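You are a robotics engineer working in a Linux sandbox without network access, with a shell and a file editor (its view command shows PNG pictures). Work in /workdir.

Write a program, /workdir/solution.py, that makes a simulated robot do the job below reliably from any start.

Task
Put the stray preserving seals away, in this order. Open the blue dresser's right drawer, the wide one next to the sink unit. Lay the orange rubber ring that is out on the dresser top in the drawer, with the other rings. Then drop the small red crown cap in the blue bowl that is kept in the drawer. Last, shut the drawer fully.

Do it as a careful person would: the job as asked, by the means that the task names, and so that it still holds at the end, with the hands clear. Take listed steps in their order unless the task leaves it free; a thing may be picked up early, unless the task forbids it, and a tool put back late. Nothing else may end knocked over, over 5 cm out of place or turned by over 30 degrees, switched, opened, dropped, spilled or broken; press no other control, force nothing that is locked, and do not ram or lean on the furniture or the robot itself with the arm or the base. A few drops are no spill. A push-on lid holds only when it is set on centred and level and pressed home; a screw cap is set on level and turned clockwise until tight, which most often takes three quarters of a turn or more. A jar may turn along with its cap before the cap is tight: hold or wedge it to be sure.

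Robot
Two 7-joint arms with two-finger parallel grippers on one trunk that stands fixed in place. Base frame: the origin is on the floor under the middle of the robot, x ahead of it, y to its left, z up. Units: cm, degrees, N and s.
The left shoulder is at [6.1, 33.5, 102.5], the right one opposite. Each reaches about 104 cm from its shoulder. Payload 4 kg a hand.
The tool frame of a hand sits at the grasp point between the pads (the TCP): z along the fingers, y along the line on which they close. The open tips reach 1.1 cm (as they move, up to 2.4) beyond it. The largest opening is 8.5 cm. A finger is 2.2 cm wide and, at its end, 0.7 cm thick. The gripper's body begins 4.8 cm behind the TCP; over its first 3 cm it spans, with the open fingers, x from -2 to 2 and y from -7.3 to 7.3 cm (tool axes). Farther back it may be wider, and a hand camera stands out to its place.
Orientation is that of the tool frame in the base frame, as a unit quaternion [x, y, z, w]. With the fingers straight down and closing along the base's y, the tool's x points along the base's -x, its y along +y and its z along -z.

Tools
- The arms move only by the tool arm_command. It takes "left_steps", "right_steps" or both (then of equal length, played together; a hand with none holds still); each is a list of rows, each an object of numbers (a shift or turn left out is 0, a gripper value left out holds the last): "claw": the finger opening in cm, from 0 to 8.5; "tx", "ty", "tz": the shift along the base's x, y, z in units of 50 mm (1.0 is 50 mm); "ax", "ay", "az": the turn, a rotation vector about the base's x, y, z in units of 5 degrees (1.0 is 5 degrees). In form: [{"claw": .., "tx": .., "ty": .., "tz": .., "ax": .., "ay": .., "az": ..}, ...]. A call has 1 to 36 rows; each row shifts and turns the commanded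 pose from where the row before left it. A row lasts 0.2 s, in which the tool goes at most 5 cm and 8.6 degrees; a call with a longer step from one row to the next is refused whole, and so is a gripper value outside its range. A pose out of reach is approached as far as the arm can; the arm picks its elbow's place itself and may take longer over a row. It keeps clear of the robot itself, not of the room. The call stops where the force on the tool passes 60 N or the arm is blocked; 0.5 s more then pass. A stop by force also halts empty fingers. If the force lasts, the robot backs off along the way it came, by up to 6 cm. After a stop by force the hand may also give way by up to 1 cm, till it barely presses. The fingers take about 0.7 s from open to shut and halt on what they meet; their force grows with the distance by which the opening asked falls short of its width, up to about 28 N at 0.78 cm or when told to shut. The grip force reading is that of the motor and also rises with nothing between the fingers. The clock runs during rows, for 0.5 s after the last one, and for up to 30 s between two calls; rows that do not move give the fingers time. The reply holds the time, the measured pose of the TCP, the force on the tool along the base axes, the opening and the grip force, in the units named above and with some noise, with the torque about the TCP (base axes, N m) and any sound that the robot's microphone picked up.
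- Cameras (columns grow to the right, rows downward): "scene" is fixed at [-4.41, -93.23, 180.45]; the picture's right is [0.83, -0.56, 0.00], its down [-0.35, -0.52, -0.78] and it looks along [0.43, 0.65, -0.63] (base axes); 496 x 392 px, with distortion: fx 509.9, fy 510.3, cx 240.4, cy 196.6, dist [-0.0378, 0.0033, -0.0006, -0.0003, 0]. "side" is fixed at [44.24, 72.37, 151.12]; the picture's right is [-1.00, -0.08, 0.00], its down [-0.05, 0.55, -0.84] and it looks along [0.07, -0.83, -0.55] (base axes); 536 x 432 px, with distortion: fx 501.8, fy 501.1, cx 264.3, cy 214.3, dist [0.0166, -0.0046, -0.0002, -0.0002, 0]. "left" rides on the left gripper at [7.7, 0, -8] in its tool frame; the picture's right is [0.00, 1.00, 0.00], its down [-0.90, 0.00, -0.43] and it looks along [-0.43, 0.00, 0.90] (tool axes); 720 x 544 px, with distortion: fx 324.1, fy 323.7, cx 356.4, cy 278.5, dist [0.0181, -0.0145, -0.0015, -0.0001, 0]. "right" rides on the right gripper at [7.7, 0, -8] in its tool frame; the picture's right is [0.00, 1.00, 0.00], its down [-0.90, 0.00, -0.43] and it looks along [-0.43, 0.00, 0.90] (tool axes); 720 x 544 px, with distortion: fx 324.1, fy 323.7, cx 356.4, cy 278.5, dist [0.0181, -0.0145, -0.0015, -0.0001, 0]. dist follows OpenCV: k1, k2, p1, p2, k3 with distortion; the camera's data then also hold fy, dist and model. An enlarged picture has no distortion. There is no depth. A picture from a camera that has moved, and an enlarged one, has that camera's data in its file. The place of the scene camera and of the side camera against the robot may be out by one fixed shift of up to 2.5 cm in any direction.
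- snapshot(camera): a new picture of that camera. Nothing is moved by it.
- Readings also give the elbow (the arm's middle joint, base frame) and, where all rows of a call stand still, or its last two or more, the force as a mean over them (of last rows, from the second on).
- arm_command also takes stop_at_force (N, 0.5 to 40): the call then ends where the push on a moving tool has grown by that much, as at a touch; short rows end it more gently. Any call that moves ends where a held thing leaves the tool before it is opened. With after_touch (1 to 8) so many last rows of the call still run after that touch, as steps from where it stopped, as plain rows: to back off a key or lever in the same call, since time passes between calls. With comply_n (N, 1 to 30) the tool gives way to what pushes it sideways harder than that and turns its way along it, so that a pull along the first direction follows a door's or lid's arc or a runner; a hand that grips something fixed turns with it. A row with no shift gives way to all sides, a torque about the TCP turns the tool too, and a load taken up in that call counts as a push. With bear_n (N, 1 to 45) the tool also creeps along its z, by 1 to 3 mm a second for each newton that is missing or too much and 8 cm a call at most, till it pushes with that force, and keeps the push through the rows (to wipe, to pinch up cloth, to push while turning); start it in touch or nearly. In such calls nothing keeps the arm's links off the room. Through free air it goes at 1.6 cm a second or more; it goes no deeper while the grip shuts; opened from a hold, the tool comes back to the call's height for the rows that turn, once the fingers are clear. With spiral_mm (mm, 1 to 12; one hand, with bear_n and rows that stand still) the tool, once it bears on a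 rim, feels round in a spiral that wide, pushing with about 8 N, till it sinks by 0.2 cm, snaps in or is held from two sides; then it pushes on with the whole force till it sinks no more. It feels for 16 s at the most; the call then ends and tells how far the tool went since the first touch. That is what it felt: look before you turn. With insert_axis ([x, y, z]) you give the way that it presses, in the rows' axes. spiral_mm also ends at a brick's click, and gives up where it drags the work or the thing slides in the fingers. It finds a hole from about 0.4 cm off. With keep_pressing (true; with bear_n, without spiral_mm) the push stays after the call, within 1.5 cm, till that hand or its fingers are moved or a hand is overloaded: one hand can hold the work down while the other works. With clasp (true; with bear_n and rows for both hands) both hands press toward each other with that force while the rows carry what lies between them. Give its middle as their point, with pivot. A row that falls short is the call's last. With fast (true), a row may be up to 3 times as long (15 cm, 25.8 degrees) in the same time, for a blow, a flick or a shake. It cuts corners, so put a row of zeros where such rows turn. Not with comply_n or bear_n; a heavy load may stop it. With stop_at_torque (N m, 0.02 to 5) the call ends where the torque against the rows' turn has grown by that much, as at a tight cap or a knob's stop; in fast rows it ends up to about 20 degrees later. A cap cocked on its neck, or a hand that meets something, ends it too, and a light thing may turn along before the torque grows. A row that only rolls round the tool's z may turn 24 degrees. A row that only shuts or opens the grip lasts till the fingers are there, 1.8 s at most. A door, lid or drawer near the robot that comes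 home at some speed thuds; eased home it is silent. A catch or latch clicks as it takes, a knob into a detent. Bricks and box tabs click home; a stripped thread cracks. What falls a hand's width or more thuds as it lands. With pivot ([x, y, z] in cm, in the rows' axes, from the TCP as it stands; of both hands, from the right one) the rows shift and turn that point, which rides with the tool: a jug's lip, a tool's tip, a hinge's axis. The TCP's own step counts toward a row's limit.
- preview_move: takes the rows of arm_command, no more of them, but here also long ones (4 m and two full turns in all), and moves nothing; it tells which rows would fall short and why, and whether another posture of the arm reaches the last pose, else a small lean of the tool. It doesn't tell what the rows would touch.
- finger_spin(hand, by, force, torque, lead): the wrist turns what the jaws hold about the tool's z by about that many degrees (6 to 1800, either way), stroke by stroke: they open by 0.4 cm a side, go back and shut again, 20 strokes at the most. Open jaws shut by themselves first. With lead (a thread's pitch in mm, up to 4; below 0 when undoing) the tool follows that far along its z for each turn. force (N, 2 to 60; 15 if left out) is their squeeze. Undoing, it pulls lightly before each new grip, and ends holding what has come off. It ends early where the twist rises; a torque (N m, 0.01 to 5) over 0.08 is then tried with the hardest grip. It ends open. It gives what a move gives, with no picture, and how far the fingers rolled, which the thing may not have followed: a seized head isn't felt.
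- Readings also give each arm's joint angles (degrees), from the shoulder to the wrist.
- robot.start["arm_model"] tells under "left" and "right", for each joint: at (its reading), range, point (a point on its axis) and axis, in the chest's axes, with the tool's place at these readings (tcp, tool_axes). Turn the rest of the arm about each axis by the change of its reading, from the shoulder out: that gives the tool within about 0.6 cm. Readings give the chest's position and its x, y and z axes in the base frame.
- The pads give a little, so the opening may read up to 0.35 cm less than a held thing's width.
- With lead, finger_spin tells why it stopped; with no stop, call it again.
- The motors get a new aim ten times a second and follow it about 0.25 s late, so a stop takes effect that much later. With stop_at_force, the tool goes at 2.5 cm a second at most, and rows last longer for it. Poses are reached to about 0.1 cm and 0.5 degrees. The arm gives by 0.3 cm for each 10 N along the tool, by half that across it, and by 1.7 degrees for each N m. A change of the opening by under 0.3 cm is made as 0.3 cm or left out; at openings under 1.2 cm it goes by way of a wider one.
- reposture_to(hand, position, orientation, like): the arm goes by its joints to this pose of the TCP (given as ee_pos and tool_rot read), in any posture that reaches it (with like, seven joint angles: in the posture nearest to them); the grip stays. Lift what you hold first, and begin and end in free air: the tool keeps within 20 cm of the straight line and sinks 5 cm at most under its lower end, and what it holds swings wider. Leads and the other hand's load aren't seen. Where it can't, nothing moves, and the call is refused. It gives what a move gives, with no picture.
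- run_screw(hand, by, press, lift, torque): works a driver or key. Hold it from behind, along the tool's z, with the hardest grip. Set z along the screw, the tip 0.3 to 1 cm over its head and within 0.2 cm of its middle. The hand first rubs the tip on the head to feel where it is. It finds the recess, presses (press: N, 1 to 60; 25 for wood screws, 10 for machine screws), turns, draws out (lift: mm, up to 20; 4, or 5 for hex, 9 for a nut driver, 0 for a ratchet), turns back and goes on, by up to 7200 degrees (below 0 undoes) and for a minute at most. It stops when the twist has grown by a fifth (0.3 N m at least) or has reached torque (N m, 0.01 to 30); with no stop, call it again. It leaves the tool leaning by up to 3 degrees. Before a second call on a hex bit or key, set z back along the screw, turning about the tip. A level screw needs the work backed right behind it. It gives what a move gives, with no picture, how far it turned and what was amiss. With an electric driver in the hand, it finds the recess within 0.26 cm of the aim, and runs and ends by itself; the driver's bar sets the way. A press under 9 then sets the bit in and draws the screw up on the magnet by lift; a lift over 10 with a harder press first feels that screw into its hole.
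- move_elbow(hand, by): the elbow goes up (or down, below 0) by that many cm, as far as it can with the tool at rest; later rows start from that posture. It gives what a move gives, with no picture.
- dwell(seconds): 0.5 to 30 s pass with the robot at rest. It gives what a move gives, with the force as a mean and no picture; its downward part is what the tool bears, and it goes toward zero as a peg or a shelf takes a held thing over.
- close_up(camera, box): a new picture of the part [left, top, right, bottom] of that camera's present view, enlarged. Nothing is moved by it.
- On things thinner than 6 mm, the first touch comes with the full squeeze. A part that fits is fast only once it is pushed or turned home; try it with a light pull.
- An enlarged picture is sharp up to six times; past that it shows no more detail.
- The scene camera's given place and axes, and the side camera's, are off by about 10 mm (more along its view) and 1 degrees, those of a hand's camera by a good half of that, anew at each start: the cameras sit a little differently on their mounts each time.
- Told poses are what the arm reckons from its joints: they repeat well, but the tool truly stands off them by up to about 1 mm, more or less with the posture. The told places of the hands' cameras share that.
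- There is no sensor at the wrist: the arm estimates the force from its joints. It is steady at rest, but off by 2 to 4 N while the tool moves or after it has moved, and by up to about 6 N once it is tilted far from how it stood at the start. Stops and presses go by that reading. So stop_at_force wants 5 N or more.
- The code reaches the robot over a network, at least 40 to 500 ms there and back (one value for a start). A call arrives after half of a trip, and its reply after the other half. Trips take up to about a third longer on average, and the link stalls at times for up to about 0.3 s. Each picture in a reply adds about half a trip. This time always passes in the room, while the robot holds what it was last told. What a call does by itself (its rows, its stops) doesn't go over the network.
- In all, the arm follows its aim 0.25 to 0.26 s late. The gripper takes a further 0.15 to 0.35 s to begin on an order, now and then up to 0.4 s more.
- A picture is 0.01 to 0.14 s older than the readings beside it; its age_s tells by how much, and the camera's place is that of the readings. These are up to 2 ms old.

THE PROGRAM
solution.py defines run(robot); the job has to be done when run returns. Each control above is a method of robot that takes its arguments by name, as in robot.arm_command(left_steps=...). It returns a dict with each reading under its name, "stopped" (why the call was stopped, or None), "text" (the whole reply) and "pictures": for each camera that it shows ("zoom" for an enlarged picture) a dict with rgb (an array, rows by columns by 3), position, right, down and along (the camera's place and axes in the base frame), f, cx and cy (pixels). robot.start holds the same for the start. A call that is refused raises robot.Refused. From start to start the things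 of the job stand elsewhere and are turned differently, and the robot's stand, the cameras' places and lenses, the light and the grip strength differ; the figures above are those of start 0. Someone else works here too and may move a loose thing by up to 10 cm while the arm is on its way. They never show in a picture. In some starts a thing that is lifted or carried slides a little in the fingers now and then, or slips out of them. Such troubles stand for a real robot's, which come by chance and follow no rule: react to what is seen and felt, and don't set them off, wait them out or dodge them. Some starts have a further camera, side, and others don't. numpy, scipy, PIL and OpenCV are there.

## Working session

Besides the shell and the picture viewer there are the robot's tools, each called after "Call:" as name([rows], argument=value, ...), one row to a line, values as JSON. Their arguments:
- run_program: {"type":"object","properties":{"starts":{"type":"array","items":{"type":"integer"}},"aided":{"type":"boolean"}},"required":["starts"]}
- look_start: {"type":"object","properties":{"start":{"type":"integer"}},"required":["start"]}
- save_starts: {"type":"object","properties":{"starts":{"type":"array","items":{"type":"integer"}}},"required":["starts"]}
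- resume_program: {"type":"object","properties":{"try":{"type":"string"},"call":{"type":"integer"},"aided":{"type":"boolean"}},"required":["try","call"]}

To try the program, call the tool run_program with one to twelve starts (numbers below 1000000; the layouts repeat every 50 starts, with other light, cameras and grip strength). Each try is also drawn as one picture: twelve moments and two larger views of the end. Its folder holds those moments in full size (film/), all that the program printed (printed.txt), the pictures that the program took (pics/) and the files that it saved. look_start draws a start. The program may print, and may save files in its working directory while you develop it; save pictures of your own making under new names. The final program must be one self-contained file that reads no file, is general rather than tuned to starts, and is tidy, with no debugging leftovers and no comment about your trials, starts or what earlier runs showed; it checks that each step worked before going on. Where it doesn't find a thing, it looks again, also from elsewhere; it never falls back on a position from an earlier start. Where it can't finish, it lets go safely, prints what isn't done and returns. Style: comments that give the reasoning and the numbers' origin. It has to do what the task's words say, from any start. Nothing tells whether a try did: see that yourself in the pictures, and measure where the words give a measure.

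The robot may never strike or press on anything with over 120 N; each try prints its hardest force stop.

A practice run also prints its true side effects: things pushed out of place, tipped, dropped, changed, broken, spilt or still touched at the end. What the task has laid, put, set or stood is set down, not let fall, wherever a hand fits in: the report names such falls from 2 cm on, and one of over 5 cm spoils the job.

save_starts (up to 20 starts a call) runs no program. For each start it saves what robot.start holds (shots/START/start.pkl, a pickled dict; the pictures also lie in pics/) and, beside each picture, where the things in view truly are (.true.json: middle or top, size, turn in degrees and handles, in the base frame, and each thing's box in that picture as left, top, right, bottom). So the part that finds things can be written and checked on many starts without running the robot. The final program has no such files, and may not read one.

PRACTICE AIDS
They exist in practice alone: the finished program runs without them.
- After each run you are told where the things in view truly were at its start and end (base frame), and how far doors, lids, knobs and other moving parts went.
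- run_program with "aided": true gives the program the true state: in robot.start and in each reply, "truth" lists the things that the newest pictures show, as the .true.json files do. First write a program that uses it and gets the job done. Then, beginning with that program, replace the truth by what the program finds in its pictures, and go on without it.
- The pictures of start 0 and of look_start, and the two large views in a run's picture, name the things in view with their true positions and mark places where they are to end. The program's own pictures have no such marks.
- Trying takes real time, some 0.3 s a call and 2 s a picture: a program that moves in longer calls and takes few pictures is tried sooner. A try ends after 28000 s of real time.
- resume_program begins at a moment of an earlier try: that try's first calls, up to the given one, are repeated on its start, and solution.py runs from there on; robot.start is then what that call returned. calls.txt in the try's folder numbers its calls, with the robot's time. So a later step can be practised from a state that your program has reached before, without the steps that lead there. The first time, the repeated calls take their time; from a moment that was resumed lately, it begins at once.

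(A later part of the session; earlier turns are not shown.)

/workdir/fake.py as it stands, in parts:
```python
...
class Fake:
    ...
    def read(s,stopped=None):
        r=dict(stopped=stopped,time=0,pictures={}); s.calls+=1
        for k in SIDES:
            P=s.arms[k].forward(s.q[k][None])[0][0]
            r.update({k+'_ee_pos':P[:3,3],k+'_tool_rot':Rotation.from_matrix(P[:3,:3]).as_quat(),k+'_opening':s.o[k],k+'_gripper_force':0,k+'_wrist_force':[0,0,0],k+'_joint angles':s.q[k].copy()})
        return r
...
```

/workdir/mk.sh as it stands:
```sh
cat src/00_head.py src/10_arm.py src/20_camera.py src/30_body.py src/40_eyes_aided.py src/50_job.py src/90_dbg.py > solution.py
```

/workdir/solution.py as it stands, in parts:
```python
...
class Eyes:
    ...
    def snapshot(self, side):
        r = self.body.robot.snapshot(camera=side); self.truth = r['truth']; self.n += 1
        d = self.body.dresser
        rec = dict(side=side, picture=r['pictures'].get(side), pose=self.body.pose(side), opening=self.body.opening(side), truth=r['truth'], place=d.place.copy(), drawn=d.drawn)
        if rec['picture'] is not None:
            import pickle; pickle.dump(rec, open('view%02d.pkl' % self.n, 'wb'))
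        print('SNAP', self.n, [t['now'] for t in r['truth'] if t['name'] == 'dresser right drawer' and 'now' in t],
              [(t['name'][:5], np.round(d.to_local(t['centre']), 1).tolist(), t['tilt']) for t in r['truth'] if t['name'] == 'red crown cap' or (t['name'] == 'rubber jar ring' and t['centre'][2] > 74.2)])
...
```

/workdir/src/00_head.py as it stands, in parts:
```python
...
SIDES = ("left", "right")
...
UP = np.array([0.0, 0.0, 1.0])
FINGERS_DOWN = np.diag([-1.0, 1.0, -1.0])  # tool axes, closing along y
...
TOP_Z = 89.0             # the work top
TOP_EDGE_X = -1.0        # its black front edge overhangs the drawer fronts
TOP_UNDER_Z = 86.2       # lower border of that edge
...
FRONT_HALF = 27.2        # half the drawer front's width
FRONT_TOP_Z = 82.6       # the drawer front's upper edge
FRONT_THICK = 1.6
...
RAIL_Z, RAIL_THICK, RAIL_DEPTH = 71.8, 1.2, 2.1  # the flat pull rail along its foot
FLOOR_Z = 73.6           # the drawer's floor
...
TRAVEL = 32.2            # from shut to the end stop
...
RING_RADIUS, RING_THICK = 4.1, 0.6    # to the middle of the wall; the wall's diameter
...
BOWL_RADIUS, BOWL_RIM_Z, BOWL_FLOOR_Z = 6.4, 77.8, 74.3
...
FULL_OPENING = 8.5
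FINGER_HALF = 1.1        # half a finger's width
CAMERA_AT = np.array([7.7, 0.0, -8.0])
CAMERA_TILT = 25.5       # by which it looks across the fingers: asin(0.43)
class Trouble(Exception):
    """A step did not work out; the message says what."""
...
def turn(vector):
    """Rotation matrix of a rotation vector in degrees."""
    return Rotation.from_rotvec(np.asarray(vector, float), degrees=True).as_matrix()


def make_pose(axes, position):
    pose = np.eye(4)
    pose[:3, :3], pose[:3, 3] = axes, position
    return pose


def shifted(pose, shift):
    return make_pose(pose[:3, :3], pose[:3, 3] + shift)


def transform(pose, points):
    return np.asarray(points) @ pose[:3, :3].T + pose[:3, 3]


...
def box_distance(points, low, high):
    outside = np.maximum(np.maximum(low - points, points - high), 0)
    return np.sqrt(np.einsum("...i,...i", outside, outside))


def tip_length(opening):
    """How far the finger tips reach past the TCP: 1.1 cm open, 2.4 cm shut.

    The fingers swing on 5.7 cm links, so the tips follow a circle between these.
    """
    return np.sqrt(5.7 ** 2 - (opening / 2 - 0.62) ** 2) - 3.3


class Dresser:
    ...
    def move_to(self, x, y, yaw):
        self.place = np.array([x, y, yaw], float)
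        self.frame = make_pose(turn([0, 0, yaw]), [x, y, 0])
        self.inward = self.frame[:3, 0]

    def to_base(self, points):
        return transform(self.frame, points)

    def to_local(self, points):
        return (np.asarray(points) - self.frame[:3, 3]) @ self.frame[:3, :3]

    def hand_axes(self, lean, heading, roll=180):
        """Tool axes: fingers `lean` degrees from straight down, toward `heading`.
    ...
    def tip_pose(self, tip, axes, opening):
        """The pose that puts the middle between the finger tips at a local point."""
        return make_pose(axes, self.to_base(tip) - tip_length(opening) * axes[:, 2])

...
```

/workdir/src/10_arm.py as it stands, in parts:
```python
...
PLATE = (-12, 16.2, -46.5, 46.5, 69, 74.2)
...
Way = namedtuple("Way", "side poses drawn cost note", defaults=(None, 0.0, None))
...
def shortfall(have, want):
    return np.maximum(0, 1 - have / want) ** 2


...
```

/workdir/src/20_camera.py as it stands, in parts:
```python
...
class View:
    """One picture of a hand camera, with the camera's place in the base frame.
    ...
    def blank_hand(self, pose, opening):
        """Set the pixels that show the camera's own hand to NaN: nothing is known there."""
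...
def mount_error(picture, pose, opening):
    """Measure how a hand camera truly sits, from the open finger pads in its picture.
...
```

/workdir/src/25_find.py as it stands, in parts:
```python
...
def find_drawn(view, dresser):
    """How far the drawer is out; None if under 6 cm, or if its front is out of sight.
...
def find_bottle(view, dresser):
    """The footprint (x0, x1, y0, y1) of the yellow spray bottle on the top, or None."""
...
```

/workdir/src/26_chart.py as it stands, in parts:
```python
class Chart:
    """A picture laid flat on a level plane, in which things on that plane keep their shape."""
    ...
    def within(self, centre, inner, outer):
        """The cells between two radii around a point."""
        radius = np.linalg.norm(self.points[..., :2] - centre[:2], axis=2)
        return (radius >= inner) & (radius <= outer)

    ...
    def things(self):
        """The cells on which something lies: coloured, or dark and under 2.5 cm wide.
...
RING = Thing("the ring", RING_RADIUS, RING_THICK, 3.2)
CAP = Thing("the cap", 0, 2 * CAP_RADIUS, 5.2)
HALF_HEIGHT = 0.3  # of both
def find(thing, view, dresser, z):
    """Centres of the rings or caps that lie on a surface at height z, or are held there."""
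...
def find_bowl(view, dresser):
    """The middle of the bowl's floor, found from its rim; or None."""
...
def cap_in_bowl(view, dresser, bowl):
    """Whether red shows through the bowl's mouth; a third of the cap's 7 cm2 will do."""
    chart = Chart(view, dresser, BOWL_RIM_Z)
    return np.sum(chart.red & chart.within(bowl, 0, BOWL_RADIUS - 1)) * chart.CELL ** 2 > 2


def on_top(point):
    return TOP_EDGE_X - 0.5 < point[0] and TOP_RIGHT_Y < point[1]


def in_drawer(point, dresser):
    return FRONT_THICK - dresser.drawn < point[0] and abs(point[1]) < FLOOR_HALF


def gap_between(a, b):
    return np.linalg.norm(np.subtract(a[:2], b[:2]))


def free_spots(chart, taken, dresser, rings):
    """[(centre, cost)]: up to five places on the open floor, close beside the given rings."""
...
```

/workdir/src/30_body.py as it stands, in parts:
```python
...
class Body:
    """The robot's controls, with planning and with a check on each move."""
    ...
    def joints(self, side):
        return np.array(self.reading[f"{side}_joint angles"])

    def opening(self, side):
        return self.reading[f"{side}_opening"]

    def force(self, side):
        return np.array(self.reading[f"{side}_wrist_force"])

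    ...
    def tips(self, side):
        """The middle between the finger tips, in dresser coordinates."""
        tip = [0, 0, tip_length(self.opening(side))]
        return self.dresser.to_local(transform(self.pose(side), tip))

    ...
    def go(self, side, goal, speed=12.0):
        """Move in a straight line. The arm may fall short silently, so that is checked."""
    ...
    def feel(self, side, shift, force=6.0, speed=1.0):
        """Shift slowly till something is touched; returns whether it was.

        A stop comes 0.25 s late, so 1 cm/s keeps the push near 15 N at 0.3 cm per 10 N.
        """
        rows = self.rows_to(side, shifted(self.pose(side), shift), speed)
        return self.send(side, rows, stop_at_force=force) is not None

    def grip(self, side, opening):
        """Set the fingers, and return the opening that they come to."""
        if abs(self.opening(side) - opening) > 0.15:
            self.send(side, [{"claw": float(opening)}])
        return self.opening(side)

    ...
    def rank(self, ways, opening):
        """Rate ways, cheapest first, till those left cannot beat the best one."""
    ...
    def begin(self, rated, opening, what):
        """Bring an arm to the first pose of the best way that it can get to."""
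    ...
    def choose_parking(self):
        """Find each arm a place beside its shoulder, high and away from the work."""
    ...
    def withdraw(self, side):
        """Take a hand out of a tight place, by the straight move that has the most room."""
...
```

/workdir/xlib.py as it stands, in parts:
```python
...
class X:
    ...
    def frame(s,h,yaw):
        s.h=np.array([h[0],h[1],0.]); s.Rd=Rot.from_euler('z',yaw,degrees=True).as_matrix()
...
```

View /workdir/v/m1.png

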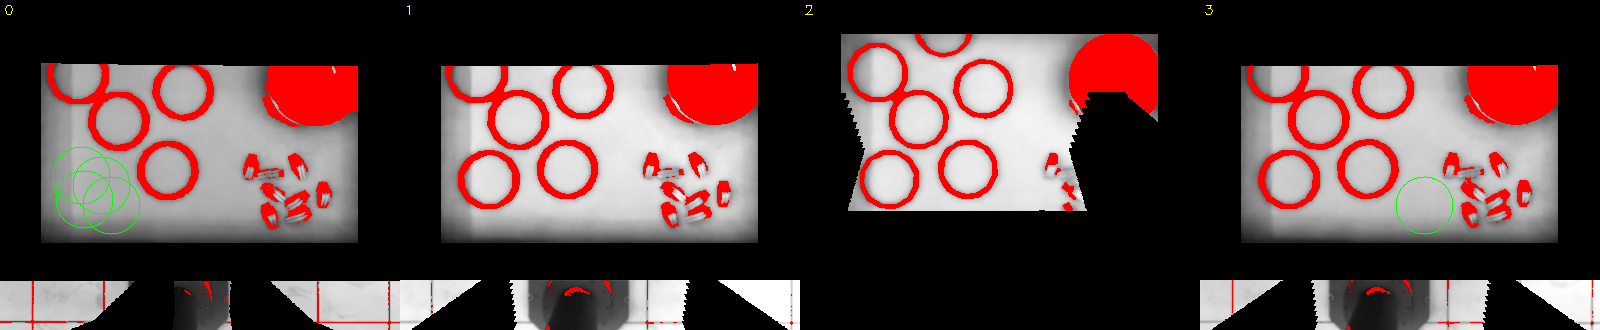

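```bash
cd /workdir; cat > src/50_job.py <<'E'
# ----------------------------------------------------------------------------
# The job
# ----------------------------------------------------------------------------

RAIL_OPENING = 3.2    # 1 cm of play on either side of the rail
FIRST_PULL = 8.5      # makes a gap in which the shut fingers have 2 cm on either side
HOVER = 5.0           # a thing is aimed at from this far back along the fingers
CARRY = 3.0           # height at which it is then carried over what lies below
HEADINGS = (0, -15, 15, -30, 30, -45, 45)
TRIES = 8             # of each step


def widest_opening(dresser):
    """How far to open: 1.2 cm short of the end stop, or of the robot's own plate."""
    rail = np.linspace([-RAIL_DEPTH, -FRONT_HALF, RAIL_Z], [-RAIL_DEPTH, FRONT_HALF, RAIL_Z], 110)
    plate = np.array(PLATE)
    for drawn in np.arange(0, TRAVEL - 1.2, 0.25):
        ahead = dresser.to_base(rail - [drawn, 0, 0])
        if box_distance(ahead, plate[::2], plate[1::2]).min() < 1.2:
            break
    return float(drawn)


def corner_ahead(axes, direction, opening):
    """How far the foremost finger corner stands ahead of the middle between the tips."""
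    return (FINGER_HALF * abs(axes[:, 0] @ direction)
            + (opening / 2 + FINGER_THICK) * abs(axes[:, 1] @ direction))


def at_height(pose, z):
    """The pose raised or lowered till the shut finger tips are at height z."""
    return shifted(pose, (z - transform(pose, [0, 0, tip_length(0)])[2]) * UP)


class Job:
    """The steps of the task. Each raises Trouble if it fails, and can then be tried again."""

    def __init__(self, robot):
        self.robot = robot
        self.body = Body(robot)
        self.errors = {side: mount_error(robot.start["pictures"][side], self.body.pose(side),
                                         self.body.opening(side)) for side in SIDES}
        self.dresser = None
        self.first_chart = None   # the drawer's floor before anything was put in,
        self.kept_rings = []      # the rings that lay there,
        self.spots = []           # and the free places beside them
        self.bowl = None
        self.ring_set_down = False
        self.cap_let_go = False
        self.held = None          # (hand, thing, the poses passed since it was picked up)

    # -- looking -------------------------------------------------------------

    def view(self, side, picture=None):
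        if picture is None:
            picture = self.robot.snapshot(camera=side)["pictures"][side]
        dump(self, side, picture)
        return View(picture, self.errors[side]).blank_hand(self.body.pose(side),
                                                           self.body.opening(side))

    def look(self, target, lean, heading, distance, what):
        """Aim a hand camera at a local point, with the hand held about as asked."""
        ways, tilt = [], np.radians(CAMERA_TILT)
        for side, more, aside, farther in itertools.product(SIDES, (0, -8, 8), HEADINGS, (0, -5, 5)):
            axes = self.dresser.hand_axes(lean + more, heading + aside)
            back = CAMERA_AT + (distance + farther) * np.array([-np.sin(tilt), 0, np.cos(tilt)])
            pose = make_pose(axes, self.dresser.to_base(target) - axes @ back)
            cost = abs(more) / 12 + abs(aside) / 15 + abs(farther) / 8
            ways.append(Way(side, [pose, pose], cost=cost, note=(more, aside, farther)))
        way = self.body.begin(self.body.rank(ways, FULL_OPENING), FULL_OPENING, f"look at {what}")
        return self.view(way.side)

    def look_at_top(self, place=0):
        """Look from the middle (place 0), from the left (1) or from the right (2)."""
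        y, heading = ((5, 0), (25, -15), (-10, 25))[place % 3]
        # Aimed at the front edge, the whole top lies in the picture's upper half,
        # which the fingers do not hide.
        view = self.look([-3, y, TOP_UNDER_Z], 60, heading, 40, "the dresser top")
        self.dresser.bottle = find_bottle(view, self.dresser) or self.dresser.bottle
        return view

    def look_in_drawer(self, place=0):
        y = (0, 12, -12)[place % 3]
        # For the same reason this is aimed just behind the drawer's front.
        return self.look([3 - self.dresser.drawn, y, FRONT_TOP_Z], 28, 0, 32, "the drawer")

    def find_dresser(self, attempt):
        """Use the start's pictures; else draw the hands back, tilt the cameras up, and look again."""
        body, pictures = self.body, self.robot.start["pictures"]
        if attempt > 0:
            pictures = {}
            for side in SIDES:
                _, y, z = body.pose(side)[:3, 3]
                axes = turn([0, 0, (0, 25, -25)[attempt % 3] * (attempt > 2)]) @ turn([0, -20 * (attempt > 1), 0])
                body.go(side, make_pose(axes @ FINGERS_DOWN, [30, y, z]))
        dresser = find_dresser([self.view(side, pictures.get(side)) for side in SIDES])
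        if dresser is None:
            raise Trouble("the dresser was not seen")
        self.dresser = body.dresser = dresser
        body.choose_parking()
        print('DRESSER', np.round(dresser.place, 2), {k: np.round(e, 2).tolist() for k, e in self.errors.items()})

    def search(self, thing):
        """Look for a thing on the top and, as it may have slipped, in the drawer.

        Returns its centre and the other things around it, as points.
        """
        dresser = self.dresser
        for place in range(3):
            view = self.look_at_top(place)
            found = [centre for centre in find(thing, view, dresser, TOP_Z) if on_top(centre)]
            if not found:
                view = self.look_in_drawer(place)
                found = self.strays_in_drawer(thing, view)
            if found:
                chart = Chart(view, dresser, found[0][2] + HALF_HEIGHT)
                # 0.8 cm more takes in the thing's own shadow.
                own = thing.width / 2 + 0.8
                others = chart.things() & ~chart.within(found[0], thing.radius - own, thing.radius + own)
                if found[0][2] < TOP_Z and self.bowl is not None:
                    others |= chart.within(self.bowl, 0, BOWL_RADIUS + 1)
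                print('FOUND', thing.name, np.round(found[0], 2))
                return found[0], chart.points[others][:, :2]
        raise Trouble(f"{thing.name} was not seen")

    def strays_in_drawer(self, thing, view):
        found = [centre for centre in find(thing, view, self.dresser, FLOOR_Z)
                 if in_drawer(centre, self.dresser)]
        if thing is CAP:
            if cap_in_bowl(view, self.dresser, self.bowl):
                return [self.bowl]
            return found

        def new(centre):
            """How much of this ring lies where there was bare floor at first."""
            wall = self.first_chart.within(centre, RING_RADIUS - 0.2, RING_RADIUS + 0.2)
            return np.mean((self.first_chart.known & ~self.first_chart.red)[wall])

        def apart(centre):
            return min((gap_between(centre, ring) for ring in self.kept_rings), default=99)

        return sorted((centre for centre in found if new(centre) > 0.4 and apart(centre) > 1.5),
                      key=apart, reverse=True)

    # -- the drawer ----------------------------------------------------------

    def open_drawer(self, attempt):
        dresser, wide = self.dresser, widest_opening(self.dresser)
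        if dresser.drawn < FIRST_PULL - 1:
            self.pull_rail()
        if dresser.drawn < wide - 2:
            self.pull_front(wide)
        view = self.look_in_drawer(attempt)
        drawn = find_drawn(view, dresser)
        if drawn is None:
            raise Trouble("the open drawer's front was not seen")
        # The hand's own travel is the finer measure, where the picture bears it out.
        if abs(drawn - dresser.drawn) > 1:
            dresser.drawn = drawn
        if drawn < wide - 2:
            raise Trouble(f"the drawer came out only {drawn:.0f} cm")
        self.survey_drawer(view)

    def survey_drawer(self, view):
        """Note what the drawer holds, and where there is room for one more ring."""
        dresser = self.dresser
        self.first_chart = Chart(view, dresser, FLOOR_Z + HALF_HEIGHT)
        self.kept_rings = [c for c in find(RING, view, dresser, FLOOR_Z) if in_drawer(c, dresser)]
        self.bowl = find_bowl(view, dresser)
        self.spots = free_spots(self.first_chart, self.first_chart.things(), dresser, self.kept_rings)
        print('SURVEY', dresser.drawn, np.round(self.kept_rings, 1)[:, :2].tolist(), self.bowl, [np.round(s[:2], 1).tolist() for s, _ in self.spots])
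        if not self.spots:
            raise Trouble("no free place was seen in the drawer")

    def pull_rail(self):
        """Pinch the rail from above and below, and draw the drawer out a hand's width.

        The rail has no gap behind it, so the fingers have to lie level. A level hand
        would soon back into the robot's plate, which is why this pull is short.
        """
        body, dresser = self.body, self.dresser
        ways, inward = [], dresser.inward
        for side, y, lean, heading, roll in itertools.product(
                SIDES, range(-21, 22, 7), (90, 82, 75), HEADINGS + (-54, 54), (-90, 90)):
            axes = dresser.hand_axes(lean, heading, roll)
            corner = corner_ahead(axes, inward, RAIL_OPENING)
            tip = [-corner - 0.3, y, RAIL_Z + 0.7 * axes[2, 2]]
            held = dresser.tip_pose(tip, axes, RAIL_OPENING)
            clear = shifted(held, -(FIRST_PULL + RAIL_DEPTH + 0.5) * inward)
            cost = abs(heading) / 40 + abs(y) / 25 + (90 - lean) / 7
            ways.append(Way(side, [clear, held, shifted(held, -FIRST_PULL * inward), clear],
                            [dresser.drawn, 0, FIRST_PULL, FIRST_PULL], cost, corner))
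        way = body.begin(body.rank(ways, RAIL_OPENING), RAIL_OPENING, "the drawer's rail")
        side = way.side
        body.go(side, shifted(way.poses[1], -1.2 * inward), speed=6)
        dresser.drawn = 0.0  # had it been ajar, the fingers have pushed it to
        touched = body.feel(side, 3 * inward)
        off = body.tips(side)[0] + way.note
        print('FRONT', off)
        if not touched or abs(off) > 1:
            raise Trouble("the drawer's front was not felt where it was seen")
        dresser.move_to(*(dresser.place + off * inward))  # the touch is finer than the picture
        body.go(side, shifted(body.pose(side), -0.35 * inward))
        holds = abs(body.grip(side, 0) - RAIL_THICK) < 0.5
        if holds:
            dresser.drawn = FIRST_PULL
            body.go(side, shifted(body.pose(side), -FIRST_PULL * inward), speed=5)
            holds = body.opening(side) > RAIL_THICK / 2
        body.grip(side, RAIL_OPENING)
        body.go(side, way.poses[3])
        if not holds:
            dresser.drawn = min(dresser.drawn, FIRST_PULL - 2)  # it stopped somewhere on the way
            raise Trouble("the fingers did not keep hold of the drawer's rail")

    def pull_front(self, wide):
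        """Hook the shut fingers behind the drawer's front, from above, and draw it wide."""
        body, dresser = self.body, self.dresser
        ways, inward, start = [], dresser.inward, dresser.drawn
        depth, play = 1.6, 1.4  # that deep, the tips stay above the box wall and the bowl
        for side, y, lean, heading, roll in itertools.product(
                SIDES, range(-16, 17, 8), (10, 20, 30), (0, -20, 20, -45, 45), (0, 180)):
            axes = dresser.hand_axes(lean, heading, roll)
            # A leaning finger meets the front's upper edge with its flank.
            behind = FRONT_THICK + (corner_ahead(axes, inward, 0) + depth * axes[:, 2] @ inward) / -axes[2, 2]
            hooked = dresser.tip_pose([behind + play - start, y, FRONT_TOP_Z - depth], axes, 0)
            out = shifted(hooked, (start - wide - play) * inward)
            poses = [shifted(hooked, -6 * axes[:, 2]), hooked, out,
                     shifted(out, play * inward - 6 * axes[:, 2])]
            ways.append(Way(side, poses, [start, start, wide, wide],
                            abs(y) / 20 + abs(lean - 20) / 30 + abs(heading) / 150, (y, lean, heading, roll)))
        way = body.begin(body.rank(ways, 0), 0, "the drawer's front")
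        side = way.side
        if body.feel(side, way.poses[1][:3, 3] - way.poses[0][:3, 3], force=10, speed=2):
            body.go(side, way.poses[0])
            dresser.drawn = min(find_drawn(self.view(side), dresser) or 0, start + 1)
            raise Trouble("the fingers did not get behind the drawer's front")
        try:
            body.go(side, way.poses[2], speed=5)
        finally:
            dresser.drawn = wide - max(0, (body.pose(side) - way.poses[2])[:3, 3] @ inward)
        body.go(side, shifted(body.pose(side), play * inward))
        body.go(side, way.poses[3])

    def shut_drawer(self, attempt):
        # One posture seldom serves for the whole way, so the push is made in two.
        if self.dresser.drawn > 18:
            self.push_front(14)
        self.push_front(0)
        if find_drawn(self.look_at_top(), self.dresser):
            raise Trouble("the drawer still stands out")

    def push_front(self, until):
        """Push the drawer in with the shut finger tips, till it is `until` cm out."""
        body, dresser = self.body, self.dresser
        ways, inward, start = [], dresser.inward, dresser.drawn
        for side, y, lean, heading, roll in itertools.product(
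                SIDES, range(-18, 19, 9), (20, 35, 50, 65), (0, -30, 30, -60, 60), (0, 180)):
            axes = dresser.hand_axes(lean, heading, roll)
            corner = corner_ahead(axes, inward, 0)
            touching = dresser.tip_pose([-start - corner, y, FRONT_TOP_Z - 3], axes, 0)
            home = shifted(touching, (start - until) * inward)
            poses = [shifted(touching, 5 * UP - 2.5 * inward), shifted(touching, -2.5 * inward),
                     touching, home, shifted(home, -5 * inward)]
            ways.append(Way(side, poses, [start, start, start, until, until],
                            abs(y) / 20 + abs(lean - 50) / 30 + abs(heading) / 60, corner))
        way = body.begin(body.rank(ways, 0), 0, "push the drawer")
        side = way.side
        body.go(side, way.poses[1], speed=6)
        try:
            body.go(side, shifted(way.poses[3], -1.5 * (until == 0) * inward), speed=5)
            # It runs with 4 N, so 12 N more is its stop.
            stopped = until == 0 and body.feel(side, 3 * inward, force=12)
        finally:
            dresser.drawn = float(np.clip(-body.tips(side)[0] - way.note, 0, start))
        print('SHUT AT', body.tips(side)[0] + way.note)
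        body.go(side, way.poses[4])
        if until == 0 and (not stopped or dresser.drawn > 0.3):
            raise Trouble(f"the drawer stopped {dresser.drawn:.1f} cm short of shut")

    # -- picking up and carrying ---------------------------------------------

    def pinch_pose(self, thing, centre, wall, lean, heading):
        """The pose that holds a thing on a surface; a ring by its left (1) or right (-1) wall.

        The lowest finger corners then stand on the surface. A leaning pad meets a flat
        thing only with a triangle at that corner, whose middle is put on the thing.
        """
        sin, cos = np.sin(np.radians(lean)), np.cos(np.radians(lean))
        middle = (min(HALF_HEIGHT * cos / max(sin, 1e-3), 2 * FINGER_HALF * cos)
                  - HALF_HEIGHT * sin / cos) / 2
        tip = centre + turn([0, 0, heading]) @ [FINGER_HALF * cos - middle, wall * thing.radius,
                                                FINGER_HALF * sin]
        return self.dresser.tip_pose(tip, self.dresser.hand_axes(lean, heading), thing.width)

    def grasps(self, thing, centre, others, leans):
        """[(cost, pose, (wall, lean, heading))], dearer where a finger would meet something."""
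        tree, grasps = cKDTree(np.vstack([others, [99, 99]])), []
        fingers = [(x, s * (y + FINGER_THICK) / 2, tip_length(thing.width))
                   for x in (-0.8, 0, 0.8) for s in (-1, 1) for y in (thing.width + 1, thing.opening)]
        for style in itertools.product((-1, 1) if thing.radius else (0,), leans,
                                       HEADINGS + (-60, 60, -80, 80)):
            pose = self.pinch_pose(thing, centre, *style)
            feet = self.dresser.to_local(transform(pose, fingers))
            room = tree.query(feet[:, :2])[0].min()
            cost = style[1] / 28 + abs(style[2]) / 45 + 8 * shortfall(room, 1.0)
            if centre[2] == TOP_Z and feet[:, 0].max() < TOP_EDGE_X + 1:
                cost += 3  # no surface to feel there
            grasps.append((cost, pose, style))
        return grasps

    def carry_poses(self, grasp, centre, goal):
        """Hover, grasp, hover, and on to a pose over the goal.

        From the top, the thing first comes in line with the goal and only then passes
        the front edge, so that it is never over the room's floor.
        """
        hover = shifted(grasp, -HOVER * grasp[:3, 2])
        height = CARRY + (TOP_Z if centre[2] == TOP_Z else BOWL_RIM_Z)
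        over = at_height(goal, height)
        inside = min(centre[0], 5) - self.dresser.to_local(over[:3, 3])[0]
        inside = max(inside, 0) * (centre[2] == TOP_Z)
        in_line = at_height(make_pose(grasp[:3, :3], over[:3, 3] + inside * self.dresser.inward), height)
        return [hover, grasp, hover, in_line, over]

    def aim(self, thing, side, centre, tolerance):
        """A thing's centre as the hand's camera sees it now."""
        found = [c for c in find(thing, self.view(side), self.dresser, centre[2])
                 if gap_between(c, centre) < tolerance]
        if not found:
            raise Trouble(f"{thing.name} no longer lies where it was seen")
        print('AIM', np.round(found[0], 2))
        return min(found, key=lambda c: gap_between(c, centre))

    def pick_up(self, thing, centre, rated):
        """Take a thing by the best of the rated ways, and carry it over its goal."""
        body = self.body
        way = body.begin(rated, thing.opening, thing.name)
        side, grasp = way.side, way.poses[1]
        near = self.aim(thing, side, centre, 1.5)
        grasp = shifted(grasp, self.dresser.frame[:3, :3] @ (near - centre))
        # The tips come forward as they shut, so they feel the surface from farther on.
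        longer = (tip_length(thing.width) - tip_length(thing.opening)) * grasp[:3, 2]
        body.go(side, shifted(grasp, longer + 1.0 * UP), speed=6)
        self.aim(thing, side, near, 0.7)
        touched = body.feel(side, -1.7 * UP)
        high = (body.pose(side)[:3, 3] - grasp[:3, 3] - longer)[2]
        print('TOUCH', touched, round(high, 2))
        if high > 0.35:
            raise Trouble(f"a finger came down on something beside {thing.name}")
        body.go(side, shifted(grasp, (high * touched + 0.05) * UP))
        width = body.grip(side, 0)
        print('GRIP', width)
        self.held = side, thing, [body.pose(side)]
        # The pads give, so the opening may read 0.35 cm less than the thing's width.
        if abs(width - thing.width) > 0.45:
            raise Trouble(f"the fingers shut to {width:.1f} cm, not on {thing.name}")
        self.carry(shifted(body.pose(side), 1.5 * UP), 5)
        self.carry(way.poses[2], 6)
        for pose in way.poses[3:5]:
            self.carry(pose, 10)
        return way

    def holds(self):
        return self.body.opening(self.held[0]) > 0.15

    def carry(self, pose, speed):
        side, thing, passed = self.held
        try:
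            self.body.go(side, pose, speed)
        except Trouble:
            if self.holds():
                raise
        if not self.holds():
            raise Trouble(f"{thing.name} slipped out of the fingers")
        passed.append(pose)

    def let_go(self):
        """Open just enough to be free of the thing, without touching what lies beside it."""
        side, thing, _ = self.held
        self.body.grip(side, thing.width + 1.4)
        self.held = None

    def make_safe(self):
        """After trouble: take a held thing back to where it lay, and get the hands clear."""
        if self.held:
            side, _, passed = self.held
            for pose in passed[::-1]:
                if self.holds():
                    self.body.go(side, pose, speed=6)
            self.let_go()
        if self.dresser:
            for side in SIDES:
                if abs(self.body.opening(side) - RAIL_THICK) < 0.5:
                    self.body.grip(side, RAIL_OPENING)
                self.body.withdraw(side)

    # -- the ring and the cap ------------------------------------------------

    def ring_ways(self, centre, others, spots, leans):
        """Ways to move the ring to one of the spots. It keeps its lean, and so stays level."""
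        ways = []
        for cost, grasp, (wall, lean, heading) in self.grasps(RING, centre, others, leans):
            for (spot, price), swing in itertools.product(spots, (0, -30, 30)):
                laid = self.pinch_pose(RING, spot, wall, lean, heading + swing)
                away = shifted(laid, 12 * UP if spot[2] < TOP_Z else -HOVER * laid[:3, 2])
                poses = self.carry_poses(grasp, centre, laid) + [laid, away]
                ways += [Way(side, poses, None, cost + price + abs(swing) / 60, spot) for side in SIDES]
        return self.body.rank(ways, RING.opening)

    def move_ring(self, centre, rated):
        body = self.body
        way = self.pick_up(RING, centre, rated)
        side, spot, (over, laid, away) = way.side, way.note, way.poses[4:]
        # It may have slid in the fingers, so its place in them is measured.
        lifted = spot + (over - laid)[2, 3] * UP
        for held in find(RING, self.view(side), self.dresser, lifted[2]):
            print('HELD', np.round(held - lifted, 2))
            if gap_between(held, lifted) < 1.5:
                laid = shifted(laid, self.dresser.frame[:3, :3] @ (lifted - held))
        self.carry(shifted(laid, 1.5 * UP), 8)
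        touched = body.feel(side, -2.2 * UP)
        print('SET', touched, np.round(body.pose(side)[:3, 3] - laid[:3, 3], 2))
        if not self.holds():
            raise Trouble("the ring slipped out of the fingers")
        if body.pose(side)[2, 3] > laid[2, 3] + 1:
            raise Trouble("the ring met something before it was down")
        body.go(side, shifted(body.pose(side), 0.1 * UP))
        self.let_go()
        self.ring_set_down = spot[2] == FLOOR_Z
        body.go(side, shifted(body.pose(side), 2 * UP), speed=6)
        body.go(side, away)
        return self.aim(RING, side, spot, 2.5)

    def lay_ring(self, attempt):
        centre, others = self.search(RING)
        if centre[2] == FLOOR_Z and self.ring_set_down:
            return
        rated = self.ring_ways(centre, others, self.spots, (0, 10, 20))
        if centre[2] == TOP_Z and (not rated or rated[0][0] > 7):
            # Far back under the upper cupboard the hand has to lean more than the drawer
            # has room for. The ring is then brought to the front and taken anew.
            stages = [(np.array([5.0, y, TOP_Z]), abs(y - centre[1]) / 20) for y in range(-15, 31, 5)
                      if np.linalg.norm(others - [5, y], axis=1).min(initial=99) > RING_RADIUS + 1.5]
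            stages = sorted(stages, key=lambda stage: stage[1])[:4]
            leaning = self.ring_ways(centre, others, stages, (20, 30, 40, 50, 57))
            if leaning and centre[0] > 8:
                centre = self.move_ring(centre, leaning)
                rated = self.ring_ways(centre, others, self.spots, (0, 10, 20, 30))
        if centre[2] == FLOOR_Z and not rated:
            print("The ring slipped into the drawer, out of reach; it is left where it lies.")
            return
        self.move_ring(centre, rated)

    def drop_cap(self, attempt):
        body, dresser = self.body, self.dresser
        if self.bowl is None:
            self.bowl = find_bowl(self.look_in_drawer(attempt + 2), dresser)
            if self.bowl is None:
                raise Trouble("the blue bowl was not seen")
        centre, others = self.search(CAP)
        if centre is self.bowl:
            return
        ways = []
        for cost, grasp, (_, lean, heading) in self.grasps(CAP, centre, others, (0, 10, 20, 30, 40, 50, 57)):
            # The bowl lies at or under the top's edge, so the hand reaches in aslant, if need
            # be only over the bowl's near slope, which is higher and from which the cap slides in.
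            for end_lean, swing, short in itertools.product((30, 45, 58), (0, -30, 30), (0, 2, 3.5)):
                point = self.bowl + [-short, 0, 0.7 + 0.4 * short + (end_lean - 30) / 25]
                low = self.pinch_pose(CAP, point, 0, end_lean, heading + swing)
                outside = shifted(low, 8 * low[:3, 2] / low[2, 2])
                poses = self.carry_poses(grasp, centre, shifted(outside, -2 * dresser.inward))
                price = abs(swing) / 60 + short / 1.5 + (end_lean - 30) / 25
                ways += [Way(side, poses + [outside, low], None, cost + price, (lean, heading, end_lean, swing, short)) for side in SIDES]
        way = self.pick_up(CAP, centre, body.rank(ways, CAP.opening))
        side, (outside, low) = way.side, way.poses[5:]
        self.carry(outside, 10)
        bowl = find_bowl(self.view(side), dresser)
        print('BOWL', bowl, self.bowl)
        if bowl is None or gap_between(bowl, self.bowl) > 1.2:
            self.bowl = bowl
            raise Trouble("the bowl no longer stands where it was seen")
        self.carry(low, 6)
        self.let_go()
        body.go(side, outside)
        if not cap_in_bowl(self.view(side), dresser, self.bowl):
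            raise Trouble("the cap was not seen in the bowl")

    def attempt(self, step):
        """Try a step till it works, and return whether it did."""
        for attempt in range(TRIES):
            try:
                step(attempt)
                return True
            except (Trouble, self.robot.Refused) as trouble:
                print(f"Trouble: {trouble}.")
            try:
                self.make_safe()
            except (Trouble, self.robot.Refused) as trouble:
                print(f"Trouble in getting clear: {trouble}.")
        return False


def run(robot):
    job = Job(robot)
    steps = [("find the dresser", job.find_dresser),
             ("open the drawer", job.open_drawer),
             ("lay the ring in the drawer", job.lay_ring),
             ("drop the cap in the bowl", job.drop_cap),
             ("shut the drawer", job.shut_drawer)]
    for k, (_, step) in enumerate(steps):
        if not job.attempt(step):
            print("Not done: " + ", ".join(name for name, _ in steps[k:]) + ".")
            return
    print("Done: the ring and the cap are put away and the drawer is shut.")
E
sed -i 's/^FINGER_HALF = 1.1        # half a finger.s width/FINGER_HALF = 1.1        # half a finger'"'"'s width\nFINGER_THICK = 0.7/' src/00_head.py
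cat > src/90_dbg.py <<'E'


def dbg(body, side, extra):
    r = body.reading
    t = body.tips(side) if body.dresser else 0
    F = body.force(side) @ body.dresser.frame[:3, :3] if body.dresser else 0
    sound = [v for k, v in r.items() if 'sound' in k or 'heard' in k]
    print(f"  t{r['time']:.0f} {side[0]} tip", np.round(t, 2).tolist(), 'F', np.round(F, 1).tolist(), 'o', r[side + '_opening'], r[side + '_gripper_force'],
          'q', np.round(body.joints(side)).astype(int).tolist(), extra or '', (r['stopped'] or '')[:160], sound or '')


DUMPS = [0]
def dump(job, side, picture):
    import pickle
    DUMPS[0] += 1; d = job.dresser
    print('VIEW', DUMPS[0], side)
    pickle.dump(dict(side=side, picture=picture, pose=job.body.pose(side), opening=job.body.opening(side), error=job.errors[side],
                     place=d and d.place.copy(), drawn=d and d.drawn), open('view%02d.pkl' % DUMPS[0], 'wb'))
E
echo 'cat src/00_head.py src/10_arm.py src/20_camera.py src/25_find.py src/26_chart.py src/30_body.py src/50_job.py src/90_dbg.py > solution.py' > mk.sh; sh mk.sh; python -m pyflakes solution.py 2>&1 | head; python -c "exec(open('solution.py').read())"; wc -l solution.py; df -h /workdir | tail -1; du -sh runs
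```

```text
python3.13: No module named pyflakes
1503 solution.py
/dev/vda        252G  1.8G   80G   3% /
75M	runs
```

```bash
cd /workdir; wc -l src/*
```

```text
  203 src/00_head.py
  229 src/10_arm.py
  149 src/20_camera.py
   94 src/25_find.py
  123 src/26_chart.py
  173 src/30_body.py
   36 src/40_eyes_aided.py
  514 src/50_job.py
   18 src/90_dbg.py
 1539 total
```

Call:
run_program(starts=[0])

```text
start 0: the program ran to its end; ended at 269 s after 131 calls; force stops 0; side effects: none; picture: runs/009_start0/film.png
truly, at the start (base frame, cm): dresser right drawer middle [79.5, -9.2, 75.0], slid to 0.0 (shut 0.0, open 32.2); rubber jar ring middle [87.3, 8.8, 89.3], turned 66.0 degrees; red crown cap middle [77.6, -2.7, 89.3], turned -135.0 degrees
truly, at the end (base frame, cm): dresser right drawer middle [79.5, -9.2, 75.0], slid to -0.0 (shut 0.0, open 32.2); rubber jar ring middle [76.4, 7.3, 73.9], turned 74.0 degrees; red crown cap middle [90.1, -24.5, 74.3], turned -129.0 degrees
truly, parts that move: dresser right drawer slides from 0 (shut) to 322 (open) mm: 0 at the start, 0 to 309.2 on the way, -0 at the end; descaler spray trigger turns from 0 (shut) to 22 (open) degrees: -0 at the start, -0 to -0 on the way, -0 at the end; dresser right door turns from 0 (shut) to 95 (open) degrees: 0 at the start, 0 to 0 on the way, -0 at the end; sink drawer slides from 0 (shut) to 334 (open) mm: 0 at the start, 0 to 0 on the way, 0 at the end; dresser upper right door turns from 0 (shut) to 95 (open) degrees: 0 at the start, 0 to 0 on the way, 0 at the end; dresser left drawer slides from 0 (shut) to 322 (open) mm: 0 at the start, 0 to 0 on the way, 0 at the end; glass cleaner trigger turns from 0 (shut) to 22 (open) degrees: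 -0 at the start, -0 to -0 on the way, -0 at the end
] o 4.44 0.0 q [44, 62, -18, 79, 103, 28, -109]   
  t231 l tip [-11.97, -11.73, 84.48] F [2.8, -0.4, -0.3] o 4.44 0.2 q [45, 47, -21, 95, 100, 32, -112]   
VIEW 17 left
PLAN push the drawer left 1.19 0.9010672487178911 [  63.   38.  -29.  108.   67.   60. -135.] 3
  t234 l tip [-11.8, -11.81, 84.32] F [2.8, -0.5, -0.4] o 0.0 22.1 q [45, 47, -21, 95, 100, 32, -112]   
  t237 l tip [-35.05, -15.11, 101.02] F [1.3, -1.9, 1.0] o 0.0 21.9 q [66, 33, -37, 95, 79, 67, -128] hop err 2.3  
  t239 l tip [-34.25, 0.06, 84.6] F [-0.5, -0.5, 0.8] o 0.0 22.1 q [62, 39, -30, 108, 67, 60, -135] hop err 1.3  
  t240 l tip [-34.31, -0.05, 84.6] F [0.0, -0.6, 0.8] o 0.0 22.7 q [62, 39, -30, 108, 67, 60, -135]   
  t242 l tip [-34.19, -0.0, 79.58] F [0.5, -0.5, 0.2] o 0.0 22.2 q [65, 44, -27, 110, 73, 57, -143]   
  t246 l tip [-15.1, -0.04, 79.57] F [-2.5, -2.0, -1.0] o 0.0 18.1 q [46, 48, -23, 98, 77, 47, -120]   
SHUT AT -14.20274160479939
  t248 l tip [-19.81, 0.11, 79.63] F [1.4, 0.1, 0.2] o 0.0 22.5 q [50, 46, -23, 102, 77, 49, -127]   
PLAN push the drawer left 0.18 0.7070663706551931 [  59.   45.  -15.  106.   88.   56. -140.] 2
  t250 l tip [-17.47, -0.01, 84.63] F [1.1, -1.0, -0.4] o 0.0 22.5 q [60, 44, -15, 106, 87, 56, -139] hop err 0.6  
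  t251 l tip [-17.37, -0.02, 84.52] F [0.9, -0.4, -0.1] o 0.0 22.1 q [60, 45, -15, 106, 88, 56, -140]   
  t253 l tip [-17.41, -0.03, 79.71] F [1.7, -0.5, 0.7] o 0.0 22.5 q [61, 51, -13, 106, 93, 56, -148]   
  t257 l tip [-2.25, -0.06, 79.56] F [-4.0, -2.1, -1.6] o 0.0 17.9 q [48, 55, -10, 90, 95, 44, -131]   
  t260 l tip [-0.79, 0.06, 79.51] F [-2.6, 0.3, 1.2] o 0.0 17.7 q [46, 56, -10, 88, 94, 43, -128] {'stop_at_force': 12} stopped in row 12 (left hand): the force on the tool changed by as much as was asked; the commanded pose now lies on the row's line, as far along as the tool go ['thud']
SHUT AT -0.08347834949891408
  t262 l tip [-5.65, -0.09, 79.58] F [1.5, 0.2, -0.5] o 0.0 22.2 q [51, 54, -10, 95, 96, 47, -136]   
PLAN look at the dresser top left 1.03 (-8, 0, 0) [  53.   17.  -20.   98.   64.   64. -101.] 2
  t264 l tip [-6.67, -0.04, 80.38] F [1.8, -0.9, -0.5] o 8.47 0.1 q [51, 54, -10, 95, 96, 47, -136]   
  t267 l tip [-18.42, 5.01, 110.33] F [0.0, -0.7, 0.0] o 8.47 0.1 q [53, 17, -20, 98, 64, 64, -101] hop err 0.5  
  t268 l tip [-18.43, 5.01, 110.34] F [0.0, -0.7, -0.1] o 8.47 0.1 q [53, 17, -20, 98, 64, 64, -101]   
VIEW 18 left
DRAWN 0.0 score 0.0
Done: the ring and the cap are put away and the drawer is shut.
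```

```bash
cd /workdir; cat > pl.sh <<'E'
# filtered log of a run
grep -vE "^  t[0-9]+ |^VIEW" $1/printed.txt | sed 's/np.float64//g' | cut -c1-${2:-170}
grep -E "thud|click|crack" $1/printed.txt | sed -E 's/ F \[.*(\[[^]]*\]) *$/ \1/' | cut -c1-120
E
sh pl.sh runs/009_start0
```

```text
ROUGH [30.  22.8]
DRESSER [ 6.458e+01 -9.140e+00 -6.000e-02] {'left': [-0.01, 0.36, -0.52, -0.28, -0.18, -0.45], 'right': [-0.21, 0.04, 0.14, -0.18, 0.24, 0.33]}
PLAN the drawer's rail right 3.57 0.7778174593052023 [62. 89.  8. 94. 73. 81. 89.] 2
FRONT -0.08269862588961396
PLAN the drawer's front right 3.05 (0, 10, 0, 0) [  0.  49. -51.  81.  48.  63. 121.] 4
PLAN look at the drawer right 1.08 (0, 0, 0) [ -20.   18. -100.  116. -131.  -70.   81.] 2
DRAWN 30.8 score 45.0
SURVEY 30.859305047377894 [[-17.4, 4.9], [-5.4, 2.5], [3.7, 8.5], [-3.0, 18.4], [-10.0, 12.2]] [ -5.56 -15.48  74.3 ] [[-22.6, 13.3], [-19.1, 16.3], [-22.6, -3.7], [-22.1
PLAN look at the dresser top right 0.33 (0, 0, 0) [ 15.  26. -77. 120. -94. -87.  54.] 2
FOUND the ring [22.39 17.75 89.  ]
PLAN the ring left 2.46 [ 5. 20. 89.] [ 49.  64.  67.  55. -56.  48.   0.] 3
AIM [22.68 17.87 89.  ]
AIM [22.67 17.87 89.  ]
TOUCH True 0.06
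GRIP 0.64
HELD [-0.23  0.02  0.  ]
SET True [0.08 0.03 0.04]
AIM [ 5.02 19.93 89.  ]
PLAN the ring left 1.99 [-19.05930505  16.3         73.6       ] [ 23.  49.  -6.  47.   9.  75. -27.] 3
AIM [ 5.12 19.97 89.  ]
AIM [ 5.07 20.02 89.  ]
TOUCH True 0.05
GRIP 0.59
HELD [-0.32 -0.1   0.  ]
SET True [-0.06 -0.12  0.23]
AIM [-19.06  16.38  73.6 ]
PLAN look at the dresser top left 1.12 (-8, 0, 0) [  53.   17.  -20.   98.   64.   64. -101.] 2
FOUND the cap [12.97  6.17 89.  ]
PLAN the cap left 3.13 (30, -30, 45, 0, 0) [  7.  57. -52.  55.  52.  55. -21.] 2
AIM [13.02  6.37 89.  ]
AIM [13.05  6.35 89.  ]
TOUCH True 0.08
GRIP 3.08
BOWL [ -5.44 -15.78  74.3 ] [ -5.56 -15.48  74.3 ]
PLAN push the drawer left 1.19 0.9010672487178911 [  63.   38.  -29.  108.   67.   60. -135.] 3
SHUT AT -14.20274160479939
PLAN push the drawer left 0.18 0.7070663706551931 [  59.   45.  -15.  106.   88.   56. -140.] 2
SHUT AT -0.08347834949891408
PLAN look at the dresser top left 1.03 (-8, 0, 0) [  53.   17.  -20.   98.   64.   64. -101.] 2
DRAWN 0.0 score 0.0
Done: the ring and the cap are put away and the drawer is shut.
  t260 l tip [-0.79, 0.06, 79.51] ['thud']
```

View /workdir/runs/009_start0/film.png

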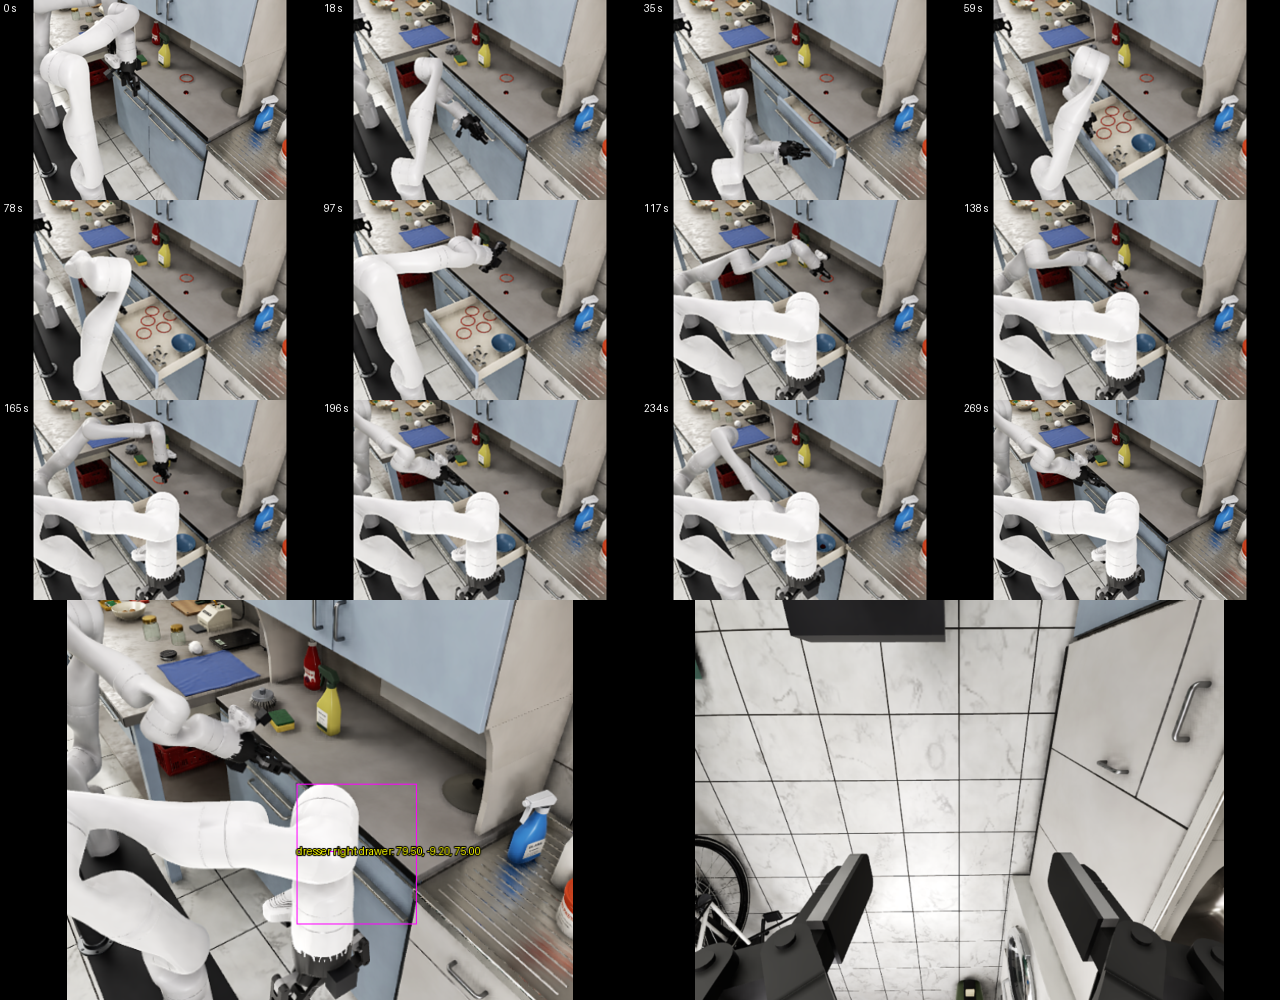

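```bash
cd /workdir; python - <<'E'
s=open('src/50_job.py').read()
s=s.replace("-1.5 * (until == 0) * inward), speed=5)","-1.2 * (until == 0) * inward), speed=5)")
s=s.replace("""            # It runs with 4 N, so 12 N more is its stop.
            stopped = until == 0 and body.feel(side, 3 * inward, force=12)""","""            # It runs with 4 N, so 12 N more is its stop. At this pace it comes home silently.
            stopped = until == 0 and body.feel(side, 2.4 * inward, force=12, speed=0.4)""")
open('src/50_job.py','w').write(s)
E
cat >> src/90_dbg.py <<'E'


import builtins
def print(*a, **k):
    with open('log.txt', 'a') as f: builtins.print(*a, **k, file=f)
    if isinstance(a[0], str) and a[0].startswith(('Trouble', 'Done', 'Not done', 'The ', 'REFUSED')): builtins.print(*a, **k)
E
sed -i 's/printed.txt/log.txt/g' pl.sh; sh mk.sh
```

```text
(no output)
```

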